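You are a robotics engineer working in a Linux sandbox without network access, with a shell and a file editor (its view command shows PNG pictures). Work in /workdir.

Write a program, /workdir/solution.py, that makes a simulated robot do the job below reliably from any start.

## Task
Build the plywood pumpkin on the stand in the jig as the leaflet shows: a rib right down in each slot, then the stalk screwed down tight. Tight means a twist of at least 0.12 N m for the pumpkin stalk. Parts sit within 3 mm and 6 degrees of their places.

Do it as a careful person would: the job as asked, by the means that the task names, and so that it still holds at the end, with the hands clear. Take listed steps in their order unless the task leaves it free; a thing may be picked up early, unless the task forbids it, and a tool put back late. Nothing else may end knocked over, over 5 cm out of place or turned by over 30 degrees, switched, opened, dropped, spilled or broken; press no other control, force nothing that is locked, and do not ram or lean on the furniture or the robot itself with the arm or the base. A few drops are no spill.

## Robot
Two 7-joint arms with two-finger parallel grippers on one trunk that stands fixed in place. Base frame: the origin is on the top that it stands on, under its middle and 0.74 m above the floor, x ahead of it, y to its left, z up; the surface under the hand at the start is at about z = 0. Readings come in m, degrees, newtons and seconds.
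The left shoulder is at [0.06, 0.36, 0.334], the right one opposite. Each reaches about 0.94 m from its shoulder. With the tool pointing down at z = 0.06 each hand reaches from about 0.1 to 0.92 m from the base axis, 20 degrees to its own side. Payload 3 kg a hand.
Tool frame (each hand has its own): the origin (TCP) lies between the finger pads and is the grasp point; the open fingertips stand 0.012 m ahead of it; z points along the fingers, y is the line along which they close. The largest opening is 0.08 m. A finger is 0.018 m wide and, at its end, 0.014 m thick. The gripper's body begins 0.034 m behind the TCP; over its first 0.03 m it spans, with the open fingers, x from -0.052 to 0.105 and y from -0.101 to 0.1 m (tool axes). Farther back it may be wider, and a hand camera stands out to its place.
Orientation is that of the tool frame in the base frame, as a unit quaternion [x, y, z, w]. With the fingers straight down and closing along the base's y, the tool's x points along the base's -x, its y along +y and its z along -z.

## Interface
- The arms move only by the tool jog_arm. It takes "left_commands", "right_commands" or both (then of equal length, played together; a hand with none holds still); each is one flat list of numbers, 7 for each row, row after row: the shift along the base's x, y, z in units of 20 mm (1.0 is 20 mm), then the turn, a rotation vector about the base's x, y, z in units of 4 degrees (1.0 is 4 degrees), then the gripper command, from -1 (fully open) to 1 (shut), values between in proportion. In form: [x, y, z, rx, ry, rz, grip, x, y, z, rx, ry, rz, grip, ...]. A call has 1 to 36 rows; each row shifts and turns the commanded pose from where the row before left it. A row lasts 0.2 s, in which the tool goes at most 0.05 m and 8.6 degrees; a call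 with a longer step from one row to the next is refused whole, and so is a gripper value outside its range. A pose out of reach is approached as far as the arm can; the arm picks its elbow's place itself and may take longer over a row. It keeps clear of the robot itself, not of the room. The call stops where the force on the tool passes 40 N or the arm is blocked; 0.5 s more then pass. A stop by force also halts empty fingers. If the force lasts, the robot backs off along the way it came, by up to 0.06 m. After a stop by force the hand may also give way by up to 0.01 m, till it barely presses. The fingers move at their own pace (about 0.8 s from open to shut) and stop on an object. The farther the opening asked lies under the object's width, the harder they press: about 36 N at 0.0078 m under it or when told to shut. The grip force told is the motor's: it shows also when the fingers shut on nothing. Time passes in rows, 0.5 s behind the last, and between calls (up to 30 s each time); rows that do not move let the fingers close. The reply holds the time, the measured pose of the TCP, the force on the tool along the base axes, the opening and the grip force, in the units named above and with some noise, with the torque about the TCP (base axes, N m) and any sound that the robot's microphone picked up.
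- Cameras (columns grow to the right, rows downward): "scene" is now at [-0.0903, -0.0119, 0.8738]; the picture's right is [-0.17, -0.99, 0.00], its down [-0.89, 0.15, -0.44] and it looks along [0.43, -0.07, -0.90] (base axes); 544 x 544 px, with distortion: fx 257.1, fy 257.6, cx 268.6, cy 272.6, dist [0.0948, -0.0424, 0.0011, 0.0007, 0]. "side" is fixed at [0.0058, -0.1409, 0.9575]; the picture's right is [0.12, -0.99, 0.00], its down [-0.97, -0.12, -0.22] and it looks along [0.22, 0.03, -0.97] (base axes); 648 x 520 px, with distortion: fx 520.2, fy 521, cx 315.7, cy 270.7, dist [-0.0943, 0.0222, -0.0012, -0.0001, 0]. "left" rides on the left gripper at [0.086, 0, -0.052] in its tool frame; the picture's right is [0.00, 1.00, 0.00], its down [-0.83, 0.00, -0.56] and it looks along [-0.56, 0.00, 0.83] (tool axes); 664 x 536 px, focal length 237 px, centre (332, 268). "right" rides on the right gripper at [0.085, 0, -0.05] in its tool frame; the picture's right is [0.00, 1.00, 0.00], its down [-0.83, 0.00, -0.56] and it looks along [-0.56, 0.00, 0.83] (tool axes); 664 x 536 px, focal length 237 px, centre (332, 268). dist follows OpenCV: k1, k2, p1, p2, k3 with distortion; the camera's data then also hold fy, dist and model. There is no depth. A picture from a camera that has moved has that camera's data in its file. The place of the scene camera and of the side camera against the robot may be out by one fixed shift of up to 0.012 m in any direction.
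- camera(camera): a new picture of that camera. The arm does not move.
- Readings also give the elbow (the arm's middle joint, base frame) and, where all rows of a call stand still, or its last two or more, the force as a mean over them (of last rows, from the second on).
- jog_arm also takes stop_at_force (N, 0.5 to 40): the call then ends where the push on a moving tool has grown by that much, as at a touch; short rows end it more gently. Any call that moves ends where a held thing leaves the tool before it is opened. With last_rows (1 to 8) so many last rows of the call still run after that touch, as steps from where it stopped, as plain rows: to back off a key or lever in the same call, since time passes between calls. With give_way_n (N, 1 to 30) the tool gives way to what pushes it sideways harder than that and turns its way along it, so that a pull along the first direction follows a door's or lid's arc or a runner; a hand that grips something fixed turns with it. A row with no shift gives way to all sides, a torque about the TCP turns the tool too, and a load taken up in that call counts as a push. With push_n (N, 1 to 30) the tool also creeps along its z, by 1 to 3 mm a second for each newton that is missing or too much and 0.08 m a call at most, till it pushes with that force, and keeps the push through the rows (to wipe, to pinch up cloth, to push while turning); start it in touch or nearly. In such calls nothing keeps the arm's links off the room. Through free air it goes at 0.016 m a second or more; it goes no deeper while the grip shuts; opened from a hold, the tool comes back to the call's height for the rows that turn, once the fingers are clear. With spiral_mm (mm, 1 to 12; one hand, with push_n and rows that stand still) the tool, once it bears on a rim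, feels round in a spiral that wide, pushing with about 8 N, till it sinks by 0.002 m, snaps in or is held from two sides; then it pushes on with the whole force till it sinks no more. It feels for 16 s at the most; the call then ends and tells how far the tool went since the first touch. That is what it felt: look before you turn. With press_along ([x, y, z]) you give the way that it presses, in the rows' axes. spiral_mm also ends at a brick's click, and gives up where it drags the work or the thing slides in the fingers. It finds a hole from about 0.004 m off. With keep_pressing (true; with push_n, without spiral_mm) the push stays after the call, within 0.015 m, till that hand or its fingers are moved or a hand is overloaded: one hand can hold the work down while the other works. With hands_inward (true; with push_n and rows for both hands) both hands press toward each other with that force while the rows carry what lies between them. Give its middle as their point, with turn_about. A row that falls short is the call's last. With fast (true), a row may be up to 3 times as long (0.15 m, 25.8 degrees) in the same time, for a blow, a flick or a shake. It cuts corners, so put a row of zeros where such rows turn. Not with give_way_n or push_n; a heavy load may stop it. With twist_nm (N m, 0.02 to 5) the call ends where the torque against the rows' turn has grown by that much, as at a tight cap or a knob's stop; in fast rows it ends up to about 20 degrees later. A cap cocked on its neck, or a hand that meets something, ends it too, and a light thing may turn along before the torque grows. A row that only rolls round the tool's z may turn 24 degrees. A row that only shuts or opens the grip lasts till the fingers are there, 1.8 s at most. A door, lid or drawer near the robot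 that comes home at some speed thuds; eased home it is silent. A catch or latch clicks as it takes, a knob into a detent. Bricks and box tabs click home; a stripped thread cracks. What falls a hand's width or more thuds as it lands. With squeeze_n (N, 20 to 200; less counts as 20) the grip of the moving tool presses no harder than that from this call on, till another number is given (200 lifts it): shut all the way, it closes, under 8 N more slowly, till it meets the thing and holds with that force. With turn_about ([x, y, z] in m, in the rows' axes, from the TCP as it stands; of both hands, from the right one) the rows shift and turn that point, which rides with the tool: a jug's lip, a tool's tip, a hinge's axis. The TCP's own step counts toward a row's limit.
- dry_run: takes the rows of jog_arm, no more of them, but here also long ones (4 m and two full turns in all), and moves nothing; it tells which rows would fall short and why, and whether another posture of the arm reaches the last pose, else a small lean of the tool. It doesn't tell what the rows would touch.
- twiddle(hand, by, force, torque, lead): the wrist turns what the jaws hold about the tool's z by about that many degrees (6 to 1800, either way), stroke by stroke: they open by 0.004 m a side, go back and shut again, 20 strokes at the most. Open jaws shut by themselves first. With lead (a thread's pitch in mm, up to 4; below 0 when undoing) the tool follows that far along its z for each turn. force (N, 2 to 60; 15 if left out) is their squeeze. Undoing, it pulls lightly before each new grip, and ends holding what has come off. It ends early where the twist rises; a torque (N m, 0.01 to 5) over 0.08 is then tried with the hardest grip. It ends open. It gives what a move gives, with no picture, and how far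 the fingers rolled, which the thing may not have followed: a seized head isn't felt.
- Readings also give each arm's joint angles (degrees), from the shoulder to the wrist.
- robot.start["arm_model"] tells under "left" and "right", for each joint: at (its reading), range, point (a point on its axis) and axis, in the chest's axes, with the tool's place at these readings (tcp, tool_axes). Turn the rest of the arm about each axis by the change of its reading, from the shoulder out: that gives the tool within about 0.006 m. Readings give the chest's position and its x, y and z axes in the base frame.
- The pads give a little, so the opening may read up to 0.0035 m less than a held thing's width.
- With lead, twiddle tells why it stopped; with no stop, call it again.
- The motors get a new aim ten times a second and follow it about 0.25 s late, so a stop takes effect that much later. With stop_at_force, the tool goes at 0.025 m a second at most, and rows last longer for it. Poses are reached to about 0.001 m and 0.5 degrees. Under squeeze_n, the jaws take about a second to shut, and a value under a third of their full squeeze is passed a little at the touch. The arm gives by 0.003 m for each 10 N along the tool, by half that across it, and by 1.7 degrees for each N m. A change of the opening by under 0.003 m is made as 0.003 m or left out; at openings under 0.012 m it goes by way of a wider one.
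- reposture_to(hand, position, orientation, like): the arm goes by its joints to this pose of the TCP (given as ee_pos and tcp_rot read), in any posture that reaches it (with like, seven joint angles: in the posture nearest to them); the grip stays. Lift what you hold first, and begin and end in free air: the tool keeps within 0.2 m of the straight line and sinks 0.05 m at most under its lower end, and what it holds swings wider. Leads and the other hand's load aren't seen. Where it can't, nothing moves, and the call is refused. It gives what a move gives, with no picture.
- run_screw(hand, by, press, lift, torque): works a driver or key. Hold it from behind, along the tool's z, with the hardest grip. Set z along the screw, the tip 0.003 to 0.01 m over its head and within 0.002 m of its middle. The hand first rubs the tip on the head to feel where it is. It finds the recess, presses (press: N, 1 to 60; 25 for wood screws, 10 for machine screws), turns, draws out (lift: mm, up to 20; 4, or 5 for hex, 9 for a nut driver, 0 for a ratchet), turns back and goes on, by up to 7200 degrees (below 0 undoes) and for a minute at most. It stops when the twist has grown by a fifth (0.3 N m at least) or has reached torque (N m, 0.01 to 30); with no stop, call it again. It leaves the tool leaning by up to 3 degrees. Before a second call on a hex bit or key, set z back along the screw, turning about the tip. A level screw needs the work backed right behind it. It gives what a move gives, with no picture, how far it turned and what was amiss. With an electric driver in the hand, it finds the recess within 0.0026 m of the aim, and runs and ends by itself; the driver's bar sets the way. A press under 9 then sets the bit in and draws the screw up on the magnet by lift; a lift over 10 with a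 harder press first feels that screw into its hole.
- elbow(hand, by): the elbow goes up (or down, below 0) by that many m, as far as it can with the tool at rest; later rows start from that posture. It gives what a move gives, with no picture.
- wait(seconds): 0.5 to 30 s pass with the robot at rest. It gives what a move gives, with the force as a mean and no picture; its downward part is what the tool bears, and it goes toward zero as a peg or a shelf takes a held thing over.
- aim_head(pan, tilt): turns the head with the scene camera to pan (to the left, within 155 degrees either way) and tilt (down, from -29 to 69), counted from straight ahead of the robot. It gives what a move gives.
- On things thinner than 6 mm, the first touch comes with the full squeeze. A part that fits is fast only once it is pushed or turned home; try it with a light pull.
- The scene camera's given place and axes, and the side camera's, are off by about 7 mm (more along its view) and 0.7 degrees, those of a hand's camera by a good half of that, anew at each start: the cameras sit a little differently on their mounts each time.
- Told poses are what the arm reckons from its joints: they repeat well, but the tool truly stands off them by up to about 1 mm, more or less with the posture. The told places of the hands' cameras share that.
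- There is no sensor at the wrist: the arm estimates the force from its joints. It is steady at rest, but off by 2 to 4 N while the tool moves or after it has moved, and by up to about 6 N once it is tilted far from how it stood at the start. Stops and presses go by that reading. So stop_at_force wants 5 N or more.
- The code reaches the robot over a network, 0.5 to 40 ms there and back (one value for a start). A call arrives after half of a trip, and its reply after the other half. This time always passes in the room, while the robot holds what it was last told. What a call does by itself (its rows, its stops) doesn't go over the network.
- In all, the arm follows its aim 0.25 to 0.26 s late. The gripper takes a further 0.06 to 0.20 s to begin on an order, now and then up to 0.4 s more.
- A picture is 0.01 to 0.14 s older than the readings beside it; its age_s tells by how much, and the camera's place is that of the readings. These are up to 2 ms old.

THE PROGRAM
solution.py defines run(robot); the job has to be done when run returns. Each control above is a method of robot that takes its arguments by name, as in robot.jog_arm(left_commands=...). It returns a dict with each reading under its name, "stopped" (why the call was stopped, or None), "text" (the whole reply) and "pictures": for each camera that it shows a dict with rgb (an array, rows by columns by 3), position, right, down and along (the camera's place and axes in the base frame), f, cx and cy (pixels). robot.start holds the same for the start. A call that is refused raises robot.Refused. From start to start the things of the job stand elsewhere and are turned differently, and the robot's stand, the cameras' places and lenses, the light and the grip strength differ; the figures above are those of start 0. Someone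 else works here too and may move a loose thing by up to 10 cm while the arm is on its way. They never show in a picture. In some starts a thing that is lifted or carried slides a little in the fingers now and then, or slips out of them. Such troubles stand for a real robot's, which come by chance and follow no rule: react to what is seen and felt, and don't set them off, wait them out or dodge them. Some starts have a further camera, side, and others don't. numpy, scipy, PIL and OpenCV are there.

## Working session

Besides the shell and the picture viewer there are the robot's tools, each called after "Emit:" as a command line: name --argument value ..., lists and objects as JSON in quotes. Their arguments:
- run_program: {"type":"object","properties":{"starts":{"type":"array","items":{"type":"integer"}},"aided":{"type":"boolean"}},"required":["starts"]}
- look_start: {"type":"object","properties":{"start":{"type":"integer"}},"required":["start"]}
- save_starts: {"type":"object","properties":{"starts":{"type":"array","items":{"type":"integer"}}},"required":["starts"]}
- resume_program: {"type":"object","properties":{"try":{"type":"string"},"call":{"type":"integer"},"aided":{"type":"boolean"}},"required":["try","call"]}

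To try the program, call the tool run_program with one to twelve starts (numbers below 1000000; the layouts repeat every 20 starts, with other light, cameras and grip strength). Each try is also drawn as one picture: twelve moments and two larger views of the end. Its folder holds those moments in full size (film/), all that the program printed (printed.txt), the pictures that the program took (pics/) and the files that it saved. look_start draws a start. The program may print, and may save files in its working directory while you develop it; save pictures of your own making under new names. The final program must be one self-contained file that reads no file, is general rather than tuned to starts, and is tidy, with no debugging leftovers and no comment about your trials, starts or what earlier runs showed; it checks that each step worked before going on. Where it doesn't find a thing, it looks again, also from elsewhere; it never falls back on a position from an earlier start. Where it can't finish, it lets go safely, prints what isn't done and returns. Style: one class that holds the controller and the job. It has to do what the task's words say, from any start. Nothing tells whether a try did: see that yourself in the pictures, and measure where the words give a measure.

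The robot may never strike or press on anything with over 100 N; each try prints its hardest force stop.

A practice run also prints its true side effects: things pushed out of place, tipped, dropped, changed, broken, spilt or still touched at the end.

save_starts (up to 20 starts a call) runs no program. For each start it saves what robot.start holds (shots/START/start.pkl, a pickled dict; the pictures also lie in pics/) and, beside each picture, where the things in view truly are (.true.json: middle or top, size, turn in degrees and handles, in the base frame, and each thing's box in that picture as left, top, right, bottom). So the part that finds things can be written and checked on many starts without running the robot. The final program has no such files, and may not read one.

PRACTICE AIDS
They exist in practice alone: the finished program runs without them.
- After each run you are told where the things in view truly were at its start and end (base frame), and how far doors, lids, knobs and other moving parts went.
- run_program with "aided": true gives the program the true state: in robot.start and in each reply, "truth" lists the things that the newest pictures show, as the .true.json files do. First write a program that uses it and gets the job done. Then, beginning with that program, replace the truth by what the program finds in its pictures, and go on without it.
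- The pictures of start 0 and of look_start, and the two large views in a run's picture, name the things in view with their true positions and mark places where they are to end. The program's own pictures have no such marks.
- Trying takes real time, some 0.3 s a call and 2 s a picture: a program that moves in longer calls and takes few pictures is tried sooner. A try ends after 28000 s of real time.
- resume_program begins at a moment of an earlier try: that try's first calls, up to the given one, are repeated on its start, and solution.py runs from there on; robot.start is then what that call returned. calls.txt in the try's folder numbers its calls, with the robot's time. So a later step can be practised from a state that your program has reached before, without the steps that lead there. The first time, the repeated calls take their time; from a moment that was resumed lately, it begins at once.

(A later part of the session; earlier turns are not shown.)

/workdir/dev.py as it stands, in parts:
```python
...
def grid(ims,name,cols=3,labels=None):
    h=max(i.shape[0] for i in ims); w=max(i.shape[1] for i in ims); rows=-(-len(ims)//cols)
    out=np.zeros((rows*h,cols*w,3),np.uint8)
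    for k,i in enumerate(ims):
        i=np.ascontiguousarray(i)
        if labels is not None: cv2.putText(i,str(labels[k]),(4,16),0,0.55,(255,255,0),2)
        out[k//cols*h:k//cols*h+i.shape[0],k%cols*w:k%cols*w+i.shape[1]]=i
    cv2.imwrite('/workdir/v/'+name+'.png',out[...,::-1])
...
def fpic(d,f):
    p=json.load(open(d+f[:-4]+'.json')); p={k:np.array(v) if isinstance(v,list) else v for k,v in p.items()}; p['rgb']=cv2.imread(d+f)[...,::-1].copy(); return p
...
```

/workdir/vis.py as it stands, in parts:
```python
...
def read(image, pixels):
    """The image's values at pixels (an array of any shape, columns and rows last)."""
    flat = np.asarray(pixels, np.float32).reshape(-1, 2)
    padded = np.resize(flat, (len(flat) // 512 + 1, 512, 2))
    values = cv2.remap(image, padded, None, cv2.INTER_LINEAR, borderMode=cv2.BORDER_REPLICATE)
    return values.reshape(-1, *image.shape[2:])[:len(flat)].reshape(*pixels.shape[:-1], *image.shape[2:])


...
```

Emit:
run_program --starts '[250,251,252,254,255,256,257,258,260,261,262,263]'

```text
start 250: the program ran to its end; ended at 549 s after 341 calls; force stops 0; side effects: none; picture: runs/063_start250/film.png
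truly, at the start (base frame, m): pumpkin rib middle [0.3, 0.051, 0.067], turned 90.0 degrees; pumpkin rib middle [0.365, 0.051, 0.067], turned 90.0 degrees; pumpkin rib middle [0.43, 0.051, 0.067], turned 90.0 degrees; pumpkin rib middle [0.3, -0.321, 0.067], turned -90.0 degrees; pumpkin rib middle [0.365, -0.321, 0.067], turned -90.0 degrees; pumpkin rib middle [0.43, -0.321, 0.067], turned -90.0 degrees; pumpkin stalk middle [0.239, -0.207, 0.021], turned 163.0 degrees; pumpkin leaflet middle [0.598, -0.212, 0.133], turned -97.0 degrees; slotted oak stand middle [0.365, -0.135, 0.064], turned -90.0 degrees; bow-tie wedge middle [0.395, 0.2, 0.007], turned -20.0 degrees; bow-tie wedge middle [0.325, 0.2, 0.007], turned -120.0 degrees; grooved frame rail middle [0.36, 0.27, 0.011], turned 0.0 degrees
truly, at the end (base frame, m): pumpkin rib middle [0.322, -0.109, 0.067], turned 149.0 degrees; pumpkin rib middle [0.366, -0.085, 0.067], turned 89.0 degrees; pumpkin rib middle [0.409, -0.111, 0.067], turned 29.0 degrees; pumpkin rib middle [0.321, -0.159, 0.067], turned -150.0 degrees; pumpkin rib middle [0.364, -0.185, 0.067], turned -91.0 degrees; pumpkin rib middle [0.408, -0.161, 0.067], turned -31.0 degrees; pumpkin stalk middle [0.365, -0.135, 0.139], turned -51.0 degrees
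Done: all ribs are down in their slots; the stalk is tight (0.29 N m).

start 251: the program ran to its end; ended at 530 s after 334 calls; force stops 0; side effects: none; picture: runs/063_start251/film.png
truly, at the start (base frame, m): pumpkin rib middle [0.3, 0.051, 0.067], turned 90.0 degrees; pumpkin rib middle [0.365, 0.051, 0.067], turned 90.0 degrees; pumpkin rib middle [0.43, 0.051, 0.067], turned 90.0 degrees; pumpkin rib middle [0.3, -0.321, 0.067], turned -90.0 degrees; pumpkin rib middle [0.365, -0.321, 0.067], turned -90.0 degrees; pumpkin rib middle [0.43, -0.321, 0.067], turned -90.0 degrees; pumpkin stalk middle [0.141, -0.166, 0.021], turned 18.0 degrees; pumpkin leaflet middle [0.587, -0.071, 0.133], turned -85.0 degrees; bow-tie wedge middle [0.395, 0.2, 0.007], turned -20.0 degrees; slotted oak stand middle [0.365, -0.135, 0.064], turned -90.0 degrees
truly, at the end (base frame, m): pumpkin rib middle [0.322, -0.109, 0.067], turned 149.0 degrees; pumpkin rib middle [0.366, -0.085, 0.067], turned 89.0 degrees; pumpkin rib middle [0.409, -0.111, 0.067], turned 29.0 degrees; pumpkin rib middle [0.321, -0.159, 0.067], turned -151.0 degrees; pumpkin rib middle [0.364, -0.185, 0.067], turned -91.0 degrees; pumpkin rib middle [0.408, -0.161, 0.067], turned -31.0 degrees; pumpkin stalk middle [0.365, -0.135, 0.139], turned 177.0 degrees
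Done: all ribs are down in their slots; the stalk is tight (0.38 N m).

start 252: the program ran to its end; ended at 538 s after 328 calls; force stops 0; side effects: none; picture: runs/063_start252/film.png
truly, at the start (base frame, m): pumpkin rib middle [0.3, 0.051, 0.067], turned 90.0 degrees; pumpkin rib middle [0.365, 0.051, 0.067], turned 90.0 degrees; pumpkin rib middle [0.43, 0.051, 0.067], turned 90.0 degrees; pumpkin rib middle [0.3, -0.321, 0.067], turned -90.0 degrees; pumpkin rib middle [0.365, -0.321, 0.067], turned -90.0 degrees; pumpkin rib middle [0.43, -0.321, 0.067], turned -90.0 degrees; pumpkin stalk middle [0.181, -0.117, 0.021], turned 103.0 degrees; pumpkin leaflet middle [0.594, -0.03, 0.133], turned -87.0 degrees; slotted oak stand middle [0.365, -0.135, 0.064], turned -90.0 degrees; bow-tie wedge middle [0.395, 0.2, 0.007], turned -20.0 degrees; bow-tie wedge middle [0.325, 0.2, 0.007], turned -120.0 degrees; grooved frame rail middle [0.36, 0.27, 0.011], turned 0.0 degrees
truly, at the end (base frame, m): pumpkin rib middle [0.322, -0.109, 0.067], turned 149.0 degrees; pumpkin rib middle [0.366, -0.085, 0.067], turned 89.0 degrees; pumpkin rib middle [0.409, -0.111, 0.067], turned 29.0 degrees; pumpkin rib middle [0.321, -0.159, 0.067], turned -151.0 degrees; pumpkin rib middle [0.364, -0.185, 0.067], turned -91.0 degrees; pumpkin rib middle [0.408, -0.161, 0.067], turned -31.0 degrees; pumpkin stalk middle [0.365, -0.135, 0.139], turned -83.0 degrees
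Done: all ribs are down in their slots; the stalk is tight (0.33 N m).

start 254: the program ran to its end; ended at 542 s after 351 calls; force stops 0; side effects: none; picture: runs/063_start254/film.png
truly, at the start (base frame, m): pumpkin rib middle [0.3, 0.051, 0.067], turned 90.0 degrees; pumpkin rib middle [0.365, 0.051, 0.067], turned 90.0 degrees; pumpkin rib middle [0.43, 0.051, 0.067], turned 90.0 degrees; pumpkin rib middle [0.3, -0.321, 0.067], turned -90.0 degrees; pumpkin rib middle [0.365, -0.321, 0.067], turned -90.0 degrees; pumpkin rib middle [0.43, -0.321, 0.067], turned -90.0 degrees; pumpkin stalk middle [0.229, -0.311, 0.021], turned 127.0 degrees; pumpkin leaflet middle [0.583, -0.149, 0.133], turned -97.0 degrees; slotted oak stand middle [0.365, -0.135, 0.064], turned -90.0 degrees; bow-tie wedge middle [0.395, 0.2, 0.007], turned -20.0 degrees
truly, at the end (base frame, m): pumpkin rib middle [0.322, -0.109, 0.067], turned 149.0 degrees; pumpkin rib middle [0.366, -0.085, 0.067], turned 89.0 degrees; pumpkin rib middle [0.409, -0.111, 0.067], turned 29.0 degrees; pumpkin rib middle [0.364, -0.185, 0.067], turned -91.0 degrees; pumpkin rib middle [0.408, -0.161, 0.067], turned -31.0 degrees; pumpkin rib middle [0.321, -0.159, 0.067], turned -151.0 degrees; pumpkin stalk middle [0.365, -0.135, 0.139], turned -149.0 degrees
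Done: all ribs are down in their slots; the stalk is tight (0.36 N m).

start 255: the program ran to its end; ended at 582 s after 386 calls; force stops 0; side effects: none; picture: runs/063_start255/film.png
truly, at the start (base frame, m): pumpkin rib middle [0.3, 0.051, 0.067], turned 90.0 degrees; pumpkin rib middle [0.365, 0.051, 0.067], turned 90.0 degrees; pumpkin rib middle [0.43, 0.051, 0.067], turned 90.0 degrees; pumpkin rib middle [0.3, -0.321, 0.067], turned -90.0 degrees; pumpkin rib middle [0.365, -0.321, 0.067], turned -90.0 degrees; pumpkin rib middle [0.43, -0.321, 0.067], turned -90.0 degrees; pumpkin stalk middle [0.142, -0.16, 0.021], turned -35.0 degrees; pumpkin leaflet middle [0.595, -0.029, 0.133], turned -95.0 degrees; bow-tie wedge middle [0.395, 0.2, 0.007], turned -20.0 degrees; bow-tie wedge middle [0.325, 0.2, 0.007], turned -120.0 degrees; grooved frame rail middle [0.36, 0.27, 0.011], turned 0.0 degrees; slotted oak stand middle [0.365, -0.135, 0.064], turned -90.0 degrees; grooved frame rail middle [0.36, 0.34, 0.011], turned 0.0 degrees
truly, at the end (base frame, m): pumpkin rib middle [0.322, -0.109, 0.067], turned 149.0 degrees; pumpkin rib middle [0.366, -0.085, 0.067], turned 89.0 degrees; pumpkin rib middle [0.409, -0.111, 0.067], turned 29.0 degrees; pumpkin rib middle [0.321, -0.159, 0.067], turned -151.0 degrees; pumpkin rib middle [0.364, -0.185, 0.067], turned -91.0 degrees; pumpkin rib middle [0.408, -0.161, 0.067], turned -31.0 degrees; pumpkin stalk middle [0.365, -0.135, 0.139], turned -163.0 degrees
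Done: all ribs are down in their slots; the stalk is tight (0.51 N m).

start 256: the program ran to its end; ended at 518 s after 318 calls; force stops 0; side effects: none; picture: runs/063_start256/film.png
truly, at the start (base frame, m): pumpkin rib middle [0.3, 0.051, 0.067], turned 90.0 degrees; pumpkin rib middle [0.365, 0.051, 0.067], turned 90.0 degrees; pumpkin rib middle [0.43, 0.051, 0.067], turned 90.0 degrees; pumpkin rib middle [0.3, -0.321, 0.067], turned -90.0 degrees; pumpkin rib middle [0.365, -0.321, 0.067], turned -90.0 degrees; pumpkin rib middle [0.43, -0.321, 0.067], turned -90.0 degrees; pumpkin stalk middle [0.229, -0.23, 0.021], turned -105.0 degrees; pumpkin leaflet middle [0.584, -0.225, 0.133], turned -100.0 degrees; bow-tie wedge middle [0.395, 0.2, 0.007], turned -20.0 degrees; slotted oak stand middle [0.365, -0.135, 0.064], turned -90.0 degrees; bow-tie wedge middle [0.325, 0.2, 0.007], turned -120.0 degrees; grooved frame rail middle [0.36, 0.27, 0.011], turned 0.0 degrees
truly, at the end (base frame, m): pumpkin rib middle [0.322, -0.109, 0.067], turned 150.0 degrees; pumpkin rib middle [0.366, -0.085, 0.067], turned 90.0 degrees; pumpkin rib middle [0.409, -0.111, 0.067], turned 29.0 degrees; pumpkin rib middle [0.321, -0.159, 0.067], turned -150.0 degrees; pumpkin rib middle [0.364, -0.185, 0.067], turned -90.0 degrees; pumpkin rib middle [0.408, -0.161, 0.067], turned -30.0 degrees; pumpkin stalk middle [0.365, -0.135, 0.139], turned -45.0 degrees
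Done: all ribs are down in their slots; the stalk is tight (0.47 N m).

start 257: the program ran to its end; ended at 520 s after 333 calls; force stops 0; side effects: none; picture: runs/063_start257/film.png
truly, at the start (base frame, m): pumpkin rib middle [0.3, 0.051, 0.067], turned 90.0 degrees; pumpkin rib middle [0.365, 0.051, 0.067], turned 90.0 degrees; pumpkin rib middle [0.43, 0.051, 0.067], turned 90.0 degrees; pumpkin rib middle [0.3, -0.321, 0.067], turned -90.0 degrees; pumpkin rib middle [0.365, -0.321, 0.067], turned -90.0 degrees; pumpkin rib middle [0.43, -0.321, 0.067], turned -90.0 degrees; pumpkin stalk middle [0.15, -0.217, 0.021], turned 124.0 degrees; pumpkin leaflet middle [0.596, -0.058, 0.133], turned -88.0 degrees; slotted oak stand middle [0.365, -0.135, 0.064], turned -90.0 degrees; bow-tie wedge middle [0.395, 0.2, 0.007], turned -20.0 degrees
truly, at the end (base frame, m): pumpkin rib middle [0.322, -0.109, 0.067], turned 149.0 degrees; pumpkin rib middle [0.366, -0.084, 0.067], turned 89.0 degrees; pumpkin rib middle [0.409, -0.111, 0.067], turned 29.0 degrees; pumpkin rib middle [0.321, -0.159, 0.067], turned -151.0 degrees; pumpkin rib middle [0.364, -0.185, 0.067], turned -91.0 degrees; pumpkin rib middle [0.408, -0.161, 0.067], turned -31.0 degrees; pumpkin stalk middle [0.365, -0.135, 0.139], turned -151.0 degrees
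Done: all ribs are down in their slots; the stalk is tight (0.34 N m).

start 258: the program ran to its end; ended at 584 s after 376 calls; force stops 0; side effects: none; picture: runs/063_start258/film.png
truly, at the start (base frame, m): pumpkin rib middle [0.3, 0.051, 0.067], turned 90.0 degrees; pumpkin rib middle [0.365, 0.051, 0.067], turned 90.0 degrees; pumpkin rib middle [0.43, 0.051, 0.067], turned 90.0 degrees; pumpkin rib middle [0.3, -0.321, 0.067], turned -90.0 degrees; pumpkin rib middle [0.365, -0.321, 0.067], turned -90.0 degrees; pumpkin rib middle [0.43, -0.321, 0.067], turned -90.0 degrees; pumpkin stalk middle [0.181, -0.259, 0.021], turned 111.0 degrees; pumpkin leaflet middle [0.572, -0.111, 0.133], turned -94.0 degrees; bow-tie wedge middle [0.395, 0.2, 0.007], turned -20.0 degrees; slotted oak stand middle [0.365, -0.135, 0.064], turned -90.0 degrees; bow-tie wedge middle [0.325, 0.2, 0.007], turned -120.0 degrees; grooved frame rail middle [0.36, 0.27, 0.011], turned 0.0 degrees
truly, at the end (base frame, m): pumpkin rib middle [0.322, -0.109, 0.067], turned 150.0 degrees; pumpkin rib middle [0.366, -0.085, 0.067], turned 89.0 degrees; pumpkin rib middle [0.409, -0.111, 0.067], turned 29.0 degrees; pumpkin rib middle [0.364, -0.185, 0.067], turned -91.0 degrees; pumpkin rib middle [0.408, -0.161, 0.067], turned -31.0 degrees; pumpkin rib middle [0.321, -0.159, 0.067], turned -151.0 degrees; pumpkin stalk middle [0.365, -0.135, 0.139], turned 160.0 degrees
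Done: all ribs are down in their slots; the stalk is tight (0.46 N m).

start 260: the program ran to its end; ended at 630 s after 432 calls; force stops 0; side effects: none; picture: runs/063_start260/film.png
truly, at the start (base frame, m): pumpkin rib middle [0.3, 0.051, 0.067], turned 90.0 degrees; pumpkin rib middle [0.365, 0.051, 0.067], turned 90.0 degrees; pumpkin rib middle [0.43, 0.051, 0.067], turned 90.0 degrees; pumpkin rib middle [0.3, -0.321, 0.067], turned -90.0 degrees; pumpkin rib middle [0.365, -0.321, 0.067], turned -90.0 degrees; pumpkin rib middle [0.43, -0.321, 0.067], turned -90.0 degrees; pumpkin stalk middle [0.17, -0.247, 0.021], turned -78.0 degrees; pumpkin leaflet middle [0.59, -0.081, 0.133], turned -85.0 degrees; slotted oak stand middle [0.365, -0.135, 0.064], turned -90.0 degrees; bow-tie wedge middle [0.395, 0.2, 0.007], turned -20.0 degrees; bow-tie wedge middle [0.325, 0.2, 0.007], turned -120.0 degrees; grooved frame rail middle [0.36, 0.27, 0.011], turned 0.0 degrees; grooved frame rail middle [0.36, 0.34, 0.011], turned 0.0 degrees
truly, at the end (base frame, m): pumpkin rib middle [0.322, -0.109, 0.067], turned 150.0 degrees; pumpkin rib middle [0.366, -0.085, 0.067], turned 89.0 degrees; pumpkin rib middle [0.409, -0.111, 0.067], turned 29.0 degrees; pumpkin rib middle [0.321, -0.159, 0.067], turned -151.0 degrees; pumpkin rib middle [0.364, -0.185, 0.067], turned -91.0 degrees; pumpkin rib middle [0.408, -0.161, 0.067], turned -31.0 degrees; pumpkin stalk middle [0.365, -0.135, 0.139], turned 6.0 degrees
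Done: all ribs are down in their slots; the stalk is tight (0.36 N m).

start 261: the program ran to its end; ended at 537 s after 335 calls; force stops 0; side effects: none; picture: runs/063_start261/film.png
truly, at the start (base frame, m): pumpkin rib middle [0.3, 0.051, 0.067], turned 90.0 degrees; pumpkin rib middle [0.365, 0.051, 0.067], turned 90.0 degrees; pumpkin rib middle [0.43, 0.051, 0.067], turned 90.0 degrees; pumpkin rib middle [0.3, -0.321, 0.067], turned -90.0 degrees; pumpkin rib middle [0.365, -0.321, 0.067], turned -90.0 degrees; pumpkin rib middle [0.43, -0.321, 0.067], turned -90.0 degrees; pumpkin stalk middle [0.187, -0.118, 0.021], turned -105.0 degrees; pumpkin leaflet middle [0.615, -0.135, 0.133], turned -90.0 degrees; slotted oak stand middle [0.365, -0.135, 0.064], turned -90.0 degrees; bow-tie wedge middle [0.395, 0.2, 0.007], turned -20.0 degrees; bow-tie wedge middle [0.325, 0.2, 0.007], turned -120.0 degrees; grooved frame rail middle [0.36, 0.27, 0.011], turned 0.0 degrees
truly, at the end (base frame, m): pumpkin rib middle [0.322, -0.109, 0.067], turned 149.0 degrees; pumpkin rib middle [0.365, -0.085, 0.067], turned 89.0 degrees; pumpkin rib middle [0.408, -0.11, 0.067], turned 30.0 degrees; pumpkin rib middle [0.321, -0.159, 0.067], turned -150.0 degrees; pumpkin rib middle [0.364, -0.185, 0.067], turned -91.0 degrees; pumpkin rib middle [0.408, -0.16, 0.067], turned -31.0 degrees; pumpkin stalk middle [0.365, -0.135, 0.139], turned -132.0 degrees
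Done: all ribs are down in their slots; the stalk is tight (0.30 N m).

start 262: the program ran to its end; ended at 611 s after 429 calls; force stops 0; side effects: none; picture: runs/063_start262/film.png
truly, at the start (base frame, m): pumpkin rib middle [0.3, 0.051, 0.067], turned 90.0 degrees; pumpkin rib middle [0.365, 0.051, 0.067], turned 90.0 degrees; pumpkin rib middle [0.43, 0.051, 0.067], turned 90.0 degrees; pumpkin rib middle [0.3, -0.321, 0.067], turned -90.0 degrees; pumpkin rib middle [0.365, -0.321, 0.067], turned -90.0 degrees; pumpkin rib middle [0.43, -0.321, 0.067], turned -90.0 degrees; pumpkin stalk middle [0.176, -0.257, 0.021], turned -142.0 degrees; pumpkin leaflet middle [0.589, -0.212, 0.133], turned -86.0 degrees; slotted oak stand middle [0.365, -0.135, 0.064], turned -90.0 degrees; bow-tie wedge middle [0.395, 0.2, 0.007], turned -20.0 degrees; bow-tie wedge middle [0.325, 0.2, 0.007], turned -120.0 degrees; grooved frame rail middle [0.36, 0.27, 0.011], turned 0.0 degrees
truly, at the end (base frame, m): pumpkin rib middle [0.322, -0.109, 0.067], turned 149.0 degrees; pumpkin rib middle [0.366, -0.085, 0.067], turned 90.0 degrees; pumpkin rib middle [0.409, -0.111, 0.067], turned 30.0 degrees; pumpkin rib middle [0.321, -0.159, 0.067], turned -151.0 degrees; pumpkin rib middle [0.364, -0.185, 0.067], turned -90.0 degrees; pumpkin rib middle [0.408, -0.161, 0.067], turned -30.0 degrees; pumpkin stalk middle [0.365, -0.135, 0.139], turned -41.0 degrees
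Done: all ribs are down in their slots; the stalk is tight (0.46 N m).

start 263: the program ran to its end; ended at 560 s after 351 calls; force stops 0; side effects: none; picture: runs/063_start263/film.png
truly, at the start (base frame, m): pumpkin rib middle [0.3, 0.051, 0.067], turned 90.0 degrees; pumpkin rib middle [0.365, 0.051, 0.067], turned 90.0 degrees; pumpkin rib middle [0.43, 0.051, 0.067], turned 90.0 degrees; pumpkin rib middle [0.3, -0.321, 0.067], turned -90.0 degrees; pumpkin rib middle [0.365, -0.321, 0.067], turned -90.0 degrees; pumpkin rib middle [0.43, -0.321, 0.067], turned -90.0 degrees; pumpkin stalk middle [0.126, -0.123, 0.021], turned 130.0 degrees; pumpkin leaflet middle [0.59, -0.116, 0.133], turned -85.0 degrees; slotted oak stand middle [0.365, -0.135, 0.064], turned -90.0 degrees; bow-tie wedge middle [0.395, 0.2, 0.007], turned -20.0 degrees; grooved frame rail middle [0.36, 0.27, 0.011], turned 0.0 degrees
truly, at the end (base frame, m): pumpkin rib middle [0.322, -0.109, 0.067], turned 149.0 degrees; pumpkin rib middle [0.366, -0.085, 0.067], turned 89.0 degrees; pumpkin rib middle [0.409, -0.111, 0.067], turned 29.0 degrees; pumpkin rib middle [0.321, -0.159, 0.067], turned -152.0 degrees; pumpkin rib middle [0.364, -0.185, 0.067], turned -90.0 degrees; pumpkin rib middle [0.408, -0.161, 0.067], turned -31.0 degrees; pumpkin stalk middle [0.365, -0.135, 0.139], turned -94.0 degrees
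Done: all ribs are down in their slots; the stalk is tight (0.31 N m).
```

```bash
cd /workdir; cat t64.py; for r in runs/063_*; do echo "$r cams $(grep -c camera $r/calls.txt) jog $(grep -c jog_arm $r/calls.txt) rep $(grep -c reposture $r/calls.txt) tw $(grep -c twiddle $r/calls.txt) wait $(grep -c wait $r/calls.txt) pics $(ls $r/pics/*.png | wc -l)"; done; ls runs/063_start260; cmp solution.py keep/063/solution.py && echo same
```

```text
exec(open('dev.py').read())
def pics(r):
    d=f'/workdir/runs/{r}/pics/'
    return d,sorted((f for f in os.listdir(d) if f.endswith('.png') and not f.startswith('000')),key=lambda f:int(f.split('_')[0]))
for r in sorted(os.listdir('runs')):
    if r[:3] in ('053','054'):
        d,fs=pics(r); print(r,len(fs),''.join(f.split('_')[1][0] for f in fs))
for r,name in (('054_start239','a'),('054_start228','b')):
    d,fs=pics(r); fs=fs[16:]
    grid([cv2.resize(fpic(d,f)['rgb'][:445],(186,125),interpolation=cv2.INTER_AREA) for f in fs],name,11,[f[:-4].replace('_left','l').replace('_right','r') for f in fs])
runs/063_start250 cams 68 jog 115 rep 36 tw 3 wait 16 pics 72
runs/063_start251 cams 72 jog 99 rep 41 tw 3 wait 2 pics 76
runs/063_start252 cams 69 jog 107 rep 36 tw 3 wait 10 pics 73
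runs/063_start254 cams 69 jog 115 rep 39 tw 3 wait 16 pics 73
runs/063_start255 cams 77 jog 122 rep 45 tw 3 wait 12 pics 81
runs/063_start256 cams 68 jog 102 rep 36 tw 3 wait 6 pics 72
runs/063_start257 cams 70 jog 107 rep 37 tw 3 wait 10 pics 74
runs/063_start258 cams 67 jog 126 rep 42 tw 3 wait 20 pics 71
runs/063_start260 cams 74 jog 154 rep 46 tw 3 wait 30 pics 78
runs/063_start261 cams 73 jog 110 rep 37 tw 3 wait 6 pics 77
runs/063_start262 cams 82 jog 126 rep 51 tw 3 wait 6 pics 86
runs/063_start263 cams 71 jog 132 rep 36 tw 3 wait 6 pics 75
calls.txt
film
film.png
pics
printed.txt
solution.py
same
```

View /workdir/runs/063_start260/film.png

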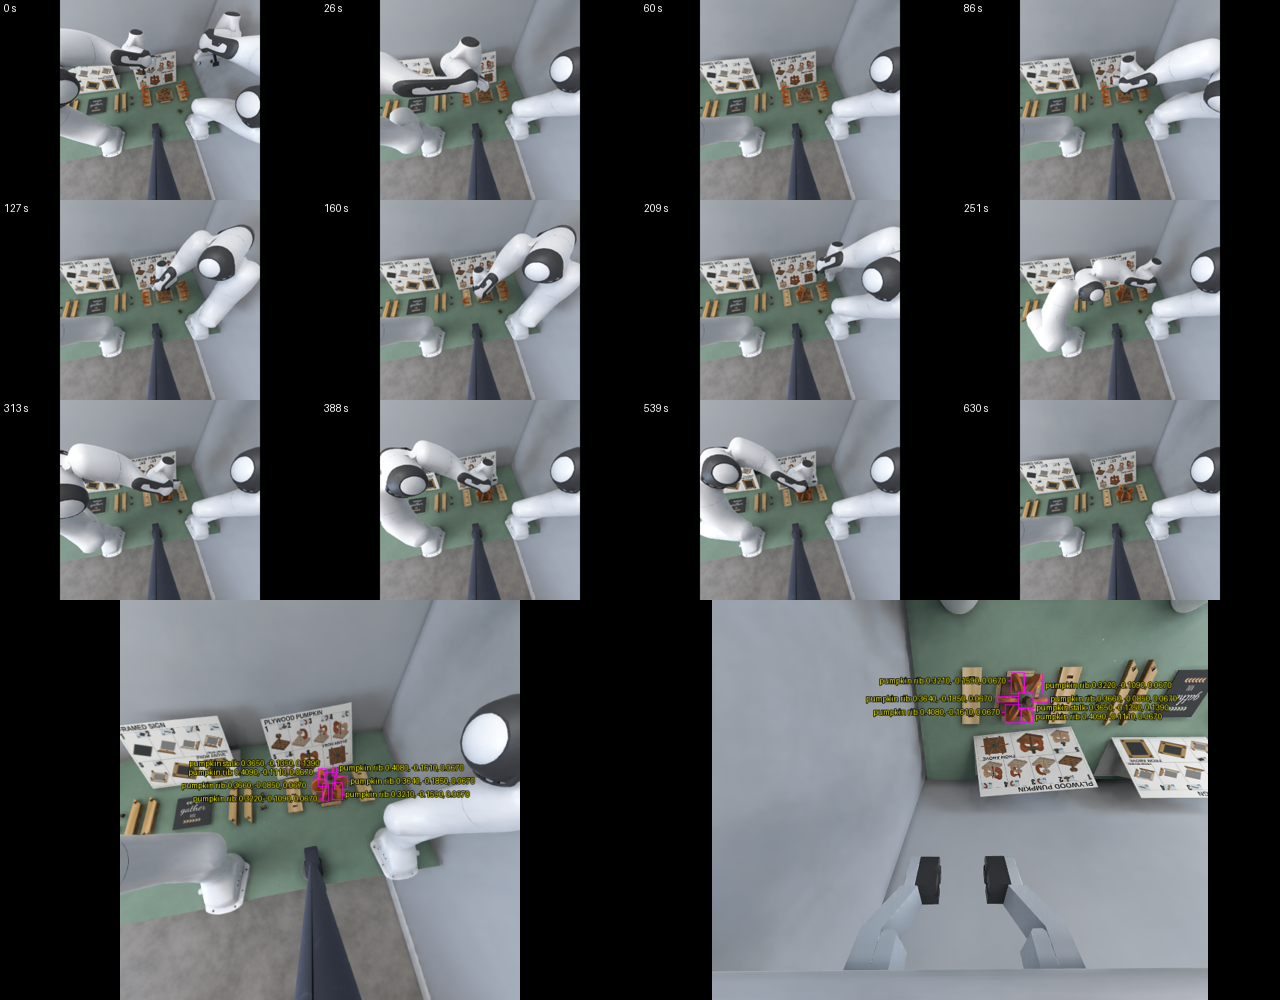

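```bash
cd /workdir && cat > t68.py <<'EOF'
exec(open('dev.py').read())
def pics(r):
    d=f'/workdir/runs/{r}/pics/'
    return d,sorted((f for f in os.listdir(d) if f.endswith('.png') and not f.startswith('000')),key=lambda f:int(f.split('_')[0]))
for r in sorted(os.listdir('runs')):
    if r[:3]=='063':
        d,fs=pics(r); print(r,len(fs),''.join(f.split('_')[1][0] for f in fs))
for r,name in (('063_start262','a'),('063_start255','b'),('063_start260','c')):
    d,fs=pics(r); fs=fs[16:]
    grid([cv2.resize(fpic(d,f)['rgb'][:445],(186,125),interpolation=cv2.INTER_AREA) for f in fs],name,11,[f[:-4].replace('_left','l').replace('_right','r') for f in fs])
EOF
python t68.py
```

```text
063_start250 68 llllllllllrrrrrrrrrrrrrrrrrrrrrrrrrrrrrrllllllllllllllllllllllllllll
063_start251 72 llllllllllrrrrrrrrrrrrrrrrrrrrrrrrrrrrrrllllllllllllllllllllllllllllllll
063_start252 69 llllllllllrrrrrrrrrrrrrrrrrrrrrrrrrrrrrrlllllllllllllllllllllllllllll
063_start254 69 llllllllllrrrrrrrrrrrrrrrrrrrrrrrrlllllllllllllllllllllllllllllllllll
063_start255 77 llllllllllrrrrrrrrrrrrrrrrrrrrrrrrrrrrrrlllllllllllllllllllllllllllllllllllll
063_start256 68 llllllllllrrrrrrrrrrrrrrrrrrrrrrrrrrrrrrllllllllllllllllllllllllllll
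063_start257 70 llllllllllrrrrrrrrrrrrrrrrrrrrrrrrrrrrrrllllllllllllllllllllllllllllll
063_start258 67 llllllllllrrrrrrrrrrrrrrrrrrrrrrrrlllllllllllllllllllllllllllllllll
063_start260 74 llllllllllrrrrrrrrrrrrrrrrrrrrrrrrrrrrrrllllllllllllllllllllllllllllllllll
063_start261 73 llllllllllrrrrrrrrrrrrrrrrrrrrrrrrrrrrrrrrrrlllllllllllllllllllllllllllll
063_start262 82 llllllllllrrrrrrrrrrrrrrrrrrrrrrrrrrrrrrllllllllllllllllllllllllllllllllllllllllll
063_start263 71 llllllllllrrrrrrrrrrrrrrrrrrrrrrrrrrrrrrrrlllllllllllllllllllllllllllll
```

View /workdir/v/a.png

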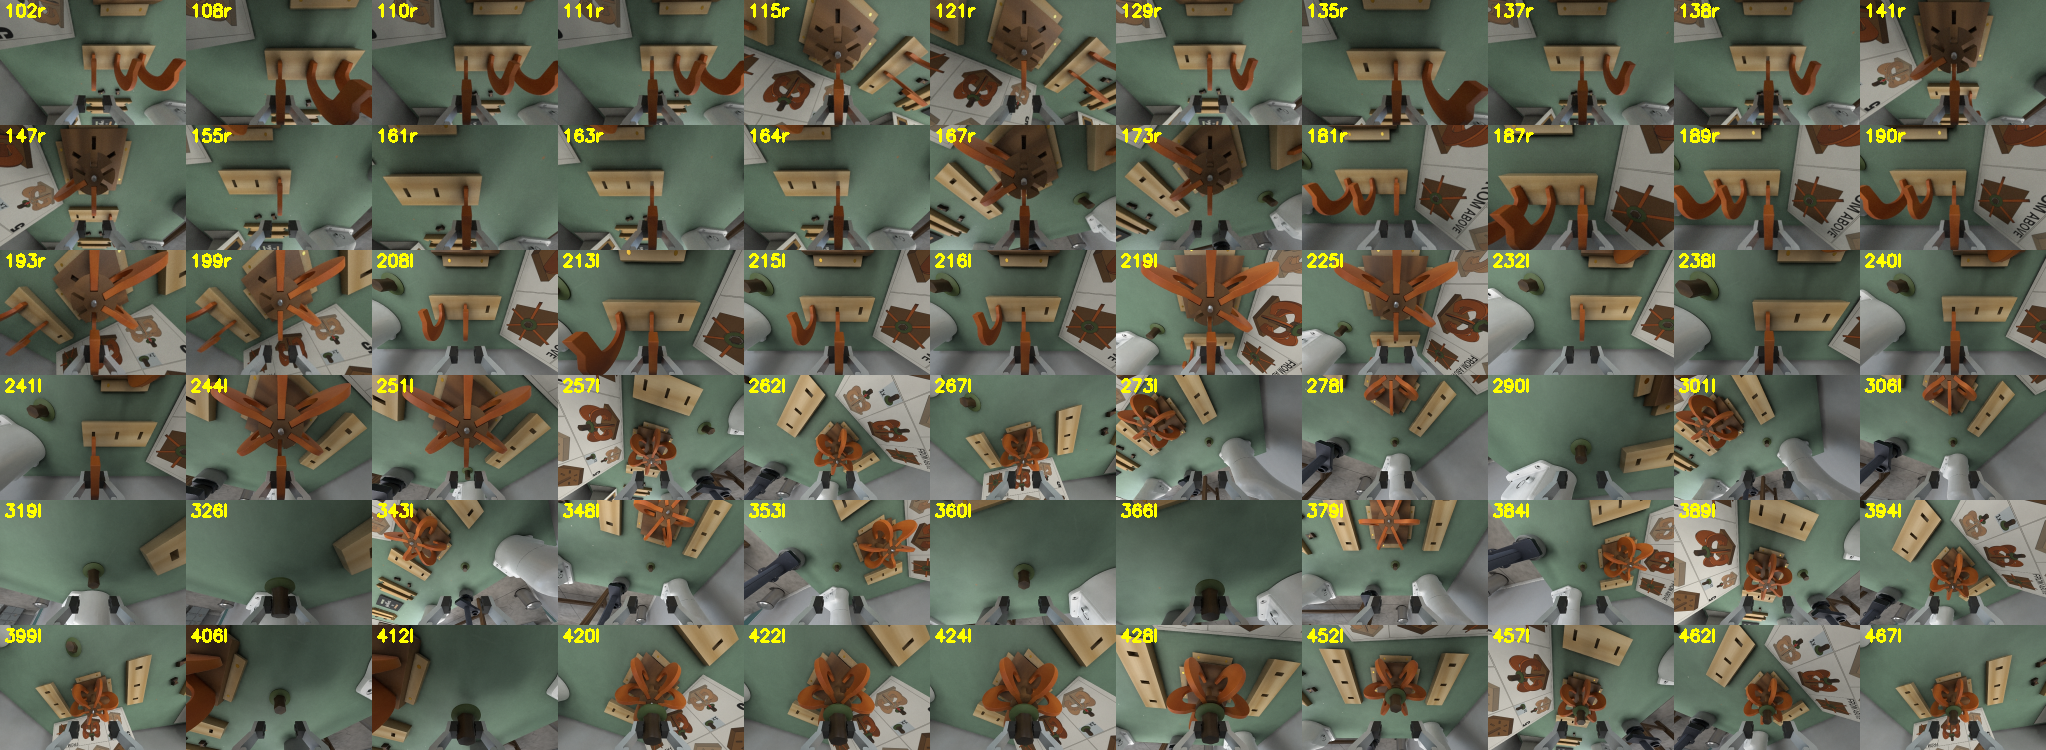

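View /workdir/v/b.png

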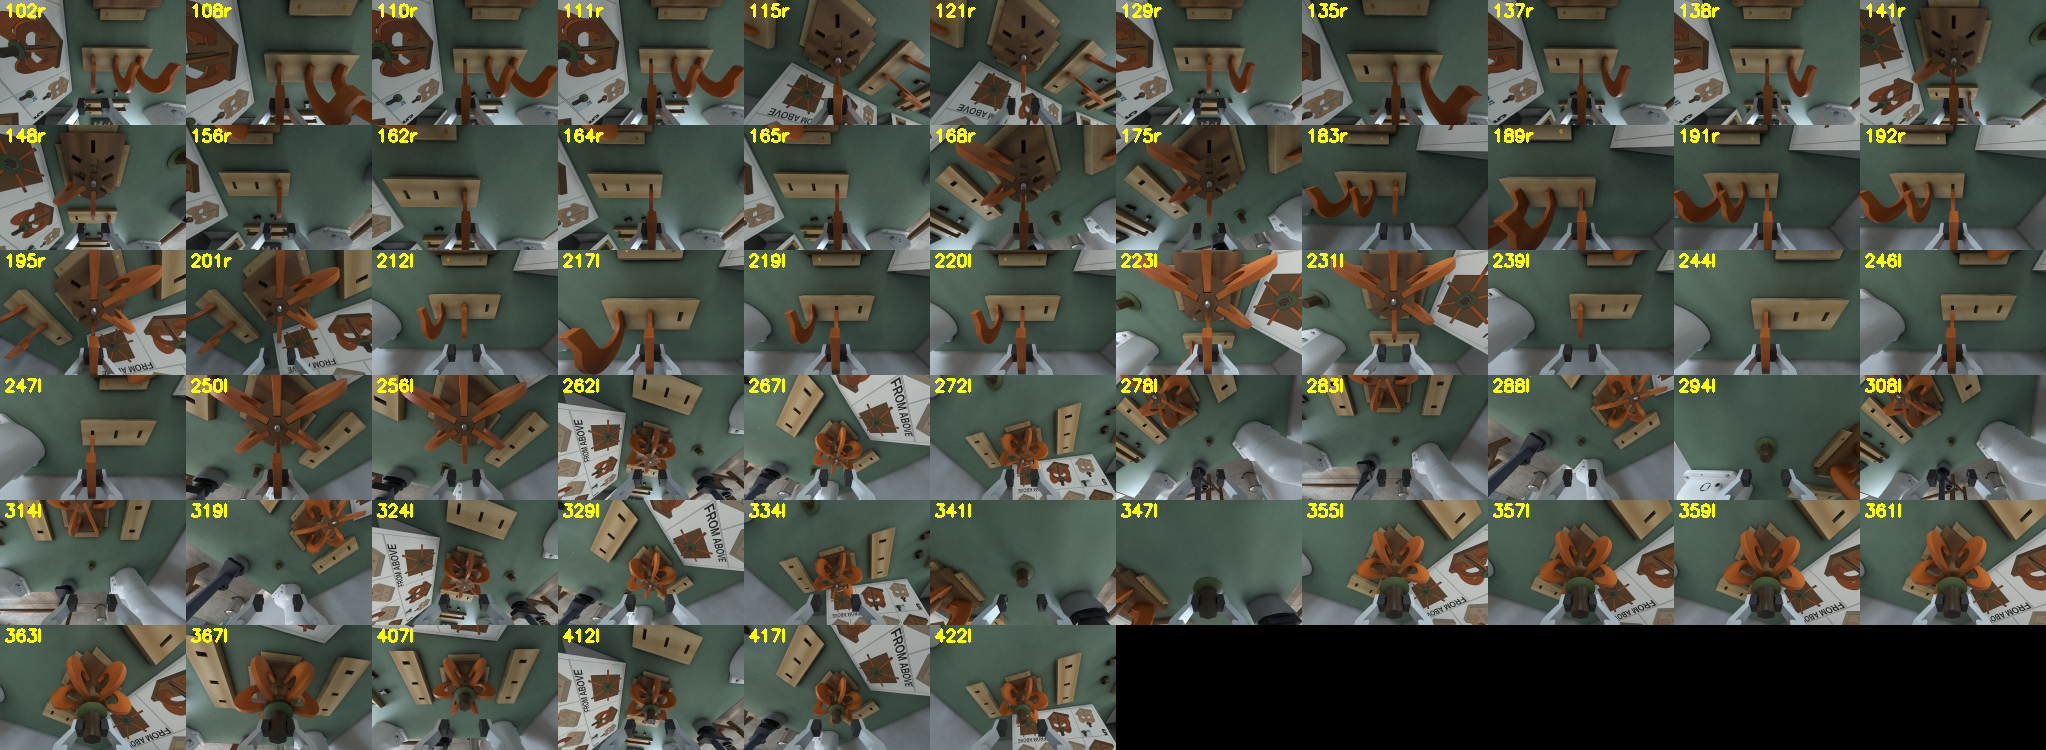

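View /workdir/v/c.png

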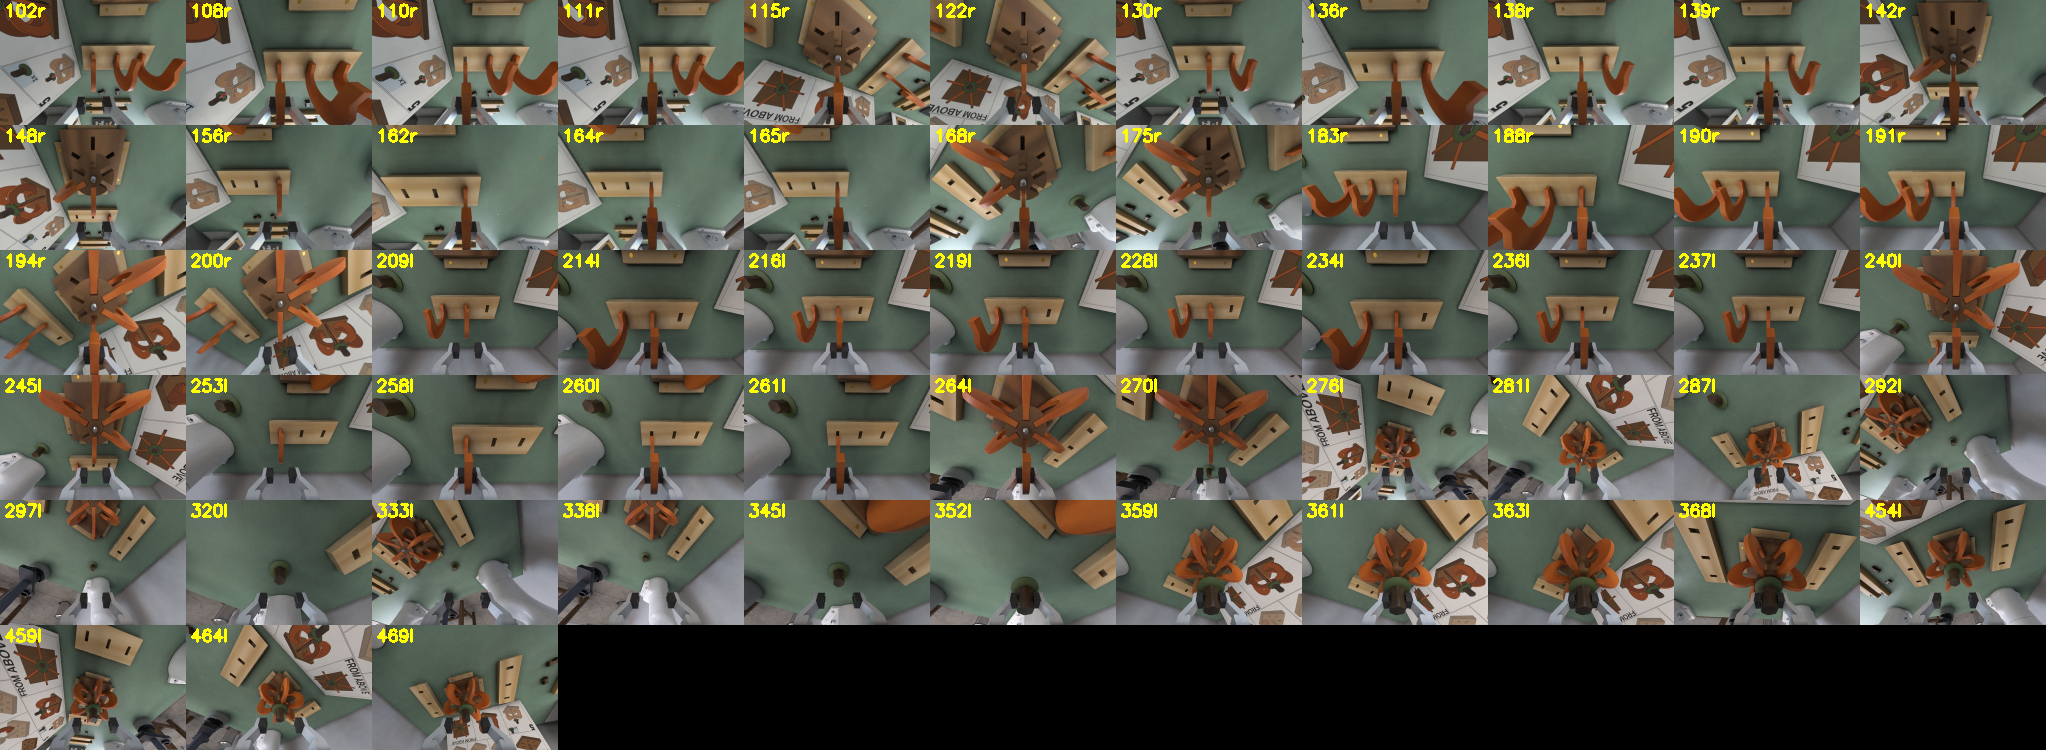

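```bash
cd /workdir && cat > t69.py <<'EOF'
exec(open('dev.py').read())
def pics(r):
    d=f'/workdir/runs/{r}/pics/'
    return d,sorted((f for f in os.listdir(d) if f.endswith('.png') and not f.startswith('000')),key=lambda f:int(f.split('_')[0]))
for r in sorted(os.listdir('runs')):
    if r[:3]=='063':
        calls=[l.split() for l in open(f'runs/{r}/calls.txt') if l[0].isdigit()]
        s=''.join({'camera':'C','jog_arm':'j','reposture_to':'R','dry_run':'','twiddle':'T','wait':'w'}.get(c[3],'?') for c in calls)
        i=[k for k,ch in enumerate(s) if ch=='C'][15]
        print(r[-3:],s[i+1:])
EOF
python t69.py; head -3 runs/063_start255/calls.txt; for r in 255 260; do echo; awk '$1>=255 && $1<=300 {printf "%s:%s:%s ", $1,$2,substr($4,1,3)}' runs/063_start$r/calls.txt; done
```

```text
250 RjCjjjjCjCCjCjjjjCjRjCjjjjCjCCjCjjjjCjRjCjjjjCjCCjCjjjjCjRjCjjjjCjCCjCjjjjCjRRjCjjjjCjCCjCjjjjCjRjCjjjjCjCCjCjjjjjCjRCRCRCRCRCRjCjjjjjCjRjCjCjCjCjjjCTTTjjwjwjjwjwjjwjwjjwjwjjwjwjjwjwjjwjwjjwjwjjCRCRCRCR
251 RjCjjjjCjCCjCjjjjCjRjCjjjjCjCCjCjjjjCjRjCjjjjCjCCjCjjjjjjjjjCjRjCjjjjCjCCjCjjjjCjRRjCjjjjCjCCjCjjjjCjRjCjjjjCjCCjCjjjjCjRCRCRCRCRCRCRjCjRCRCRCRjCjjjjjCjRjCjCjCjjjCTTTjjwjwjjCRCRCRCR
252 RjCjjjjCjCCjCjjjjCjRjCjjjjCjCCjCjjjjCjRjCjjjjCjCCjCjjjjCjRjCjjjjCjCCjCjjjjCjRRjCjjjjCjCCjCjjjjCjRjCjjjjCjCCjCjjjjjCjRCRCRCRCRCRjCjjjjjCjRjCjCjCjCjCjjjCTTTjjwjwjjwjwjjwjwjjwjwjjwjwjjCRCRCRCR
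254 RjCjjjjCjCCjCjjjjCjRjCjjjjCjCCjCjjjjCjRjCjjjjCjCCjCjjjjCjRRjCjjjjCjCCjCjjjjjCjRjCjjjjCjCCjCjjjjCjRjCjjjjCjCCjCjjjjCjRCRCRCRCRCRCRRRjCjjjjjCjRjCjCjCjCjjjCTTTjjwjwjjwjwjjwjwjjwjwjjwjwjjwjwjjwjwjjwjwjjCRCRCRCR
255 RjCjjjjCjCCjCjjjjCjRjCjjjjCjCCjCjjjjjCjRjCjjjjCjCCjCjjjjjCjRjCjjjjCjCCjCjjjjCjRRRjCjjjjCjCCjCjjjjjjCjRjCjjjjCjCCjCjjjjCjRCRCRCRCRCRCRjCjjjjjjjjRCRCRCRCRCRCRjCjjjjjCjRjCjCjCjCjCjjjCTTTjjwjwjjwjwjjwjwjjwjwjjwjwjjwjwjjCRCRCRCR
256 RjCjjjjCjCCjCjjjjCjRjCjjjjCjCCjCjjjjCjRjCjjjjCjCCjCjjjjjCjRjCjjjjCjCCjCjjjjCjRRjCjjjjCjCCjCjjjjCjRjCjjjjCjCCjCjjjjjjCjRCRCRCRCRCRjCjjjjjCjRjCjCjCjCjjjCTTTjjwjwjjwjwjjwjwjjCRCRCRCR
257 RjCjjjjCjCCjCjjjjCjRjCjjjjCjCCjCjjjjCjRjCjjjjCjCCjCjjjjCjRjCjjjjCjCCjCjjjjCjRRjCjjjjCjCCjCjjjjCjRjCjjjjCjCCjCjjjjCjRCRCRCRCRCRCRjCjjjjjCjjRjCjCjCjCjCjjjCTTTjjwjwjjwjwjjwjwjjwjwjjwjwjjCRCRCRCR
258 RjCjjjjCjCCjCjjjjCjRjCjjjjCjCCjCjjjjCjRjCjjjjCjCCjCjjjjjCjRRjCjjjjCjCCjCjjjjjjjCjRjCjjjjCjCCjCjjjjCjRjCjjjjCjCCjCjjjjjjCjRCRCRCRCRCRRRRRRRjCjjjjjCjjRjCjCjCjjjCTTTjjwjwjjwjwjjwjwjjwjwjjwjwjjwjwjjwjwjjwjwjjwjwjjwjwjjCRCRCRCR
260 RjCjjjjCjCCjCjjjjjCjRjCjjjjCjCCjCjjjjCjRjCjjjjCjCCjCjjjjjCjRjCjjjjCjCCjCjjjjCjRRjCjjjjCjCjCjjjRjCjjjjCjCCjCjjjjCjRjCjjjjCjCCjCjjjjCjRCRCRCRCRCRRRRRRRjCjjjjjjjRCRCRjCjjjjjCjRjCjCjCjjjCTTTjjwjwjjwjwjjwjwjjwjwjjwjwjjwjwjjwjwjjwjwjjwjwjjwjwjjwjwjjwjwjjwjwjjwjwjjwjwjjCRCRCRCR
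261 RjCjjjjCjCCjCjjjjCjRjCjjjjCjCCjCjjjjCjRjCjjjjCjCjCjjjRjCjjjjCjCCjCjjjjCjRjCjjjjCjCCjCjjjjCjRRjCjjjjCjCCjCjjjjCjRjCjjjjCjCCjCjjjjCjRCRCRCRCRCRjCjjjjjCjRjCjCjCjCjCjjjCTTTjjwjwjjwjwjjwjwjjCRCRCRCR
262 RjCjjjjCjCCjCjjjjCjRjCjjjjCjCCjCjjjjCjRjCjjjjCjCCjCjjjjCjRjCjjjjCjCCjCjjjjCjRRjCjjjjCjCCjCjjjjCjRjCjjjjCjCCjCjjjjjCjRCRCRCRCRCRjCjjjjjRCRCRjCjjjjjCjRjjjjjRCRCRCRjCjjjjjCjRjjRCRCRCRCRCRjCjjjjjCjRjCjCjCjjjCTTTjjwjwjjwjwjjwjwjjCRCRCRCR
263 RjCjjjjCjCCjCjjjjCjRjCjjjjCjCCjCjjjjCjRjCjjjjCjCCjCjjjjjjjjjCjjjjjjjjjjjjjjjjCjjjjjjjjjjjCjRjCjjjjCjCCjCjjjjCjRRjCjjjjCjCCjCjjjjCjRjCjjjjCjCCjCjjjjCjRCRCRCRCRCRjCjjjjjCjRjCjCjCjCjCjjjCTTTjjwjwjjwjwjjwjwjjCRCRCRCR
1 1.4 s jog_arm
2 2.7 s jog_arm
3 5.9 s reposture_to

255:305.1:dry 256:306.8:rep 257:306.8:dry 258:306.9:cam 259:314.1:dry 260:314.1:dry 261:316.7:rep 262:316.7:dry 263:318.0:jog 264:318.1:cam 265:318.9:jog 266:321.6:jog 267:322.7:jog 268:323.8:jog 269:326.2:jog 270:327.3:jog 271:328.4:jog 272:328.5:dry 273:328.6:dry 274:329.9:jog 275:333.9:rep 276:333.9:dry 277:333.9:cam 278:334.0:dry 279:334.0:dry 280:336.0:rep 281:336.0:dry 282:336.0:cam 283:336.1:dry 284:336.1:dry 285:337.9:rep 286:337.9:dry 287:337.9:cam 288:339.2:dry 289:339.2:dry 290:342.9:rep 291:343.0:dry 292:343.0:cam 293:343.0:dry 294:343.1:dry 295:346.3:rep 296:346.3:dry 297:346.3:cam 298:346.4:dry 299:346.4:dry 300:350.2:rep 
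255:308.9:dry 256:312.7:rep 257:312.7:dry 258:312.7:cam 259:313.1:dry 260:313.1:dry 261:317.9:rep 262:317.9:dry 263:317.9:cam 264:317.9:dry 265:317.9:dry 266:320.1:rep 267:320.1:dry 268:320.1:cam 269:320.2:dry 270:324.6:dry 271:324.6:dry 272:327.9:rep 273:329.9:rep 274:331.0:rep 275:332.4:rep 276:335.3:rep 277:336.8:rep 278:336.8:dry 279:336.8:dry 280:339.1:rep 281:339.1:dry 282:341.2:jog 283:341.2:cam 284:342.1:jog 285:345.0:jog 286:346.1:jog 287:347.2:jog 288:348.3:jog 289:351.0:jog 290:351.1:dry 291:351.1:dry 292:352.6:jog 293:355.2:rep 294:355.2:dry 295:355.2:cam 296:355.3:dry 297:355.3:dry 298:357.4:rep 299:357.4:dry 300:357.4:cam 
```

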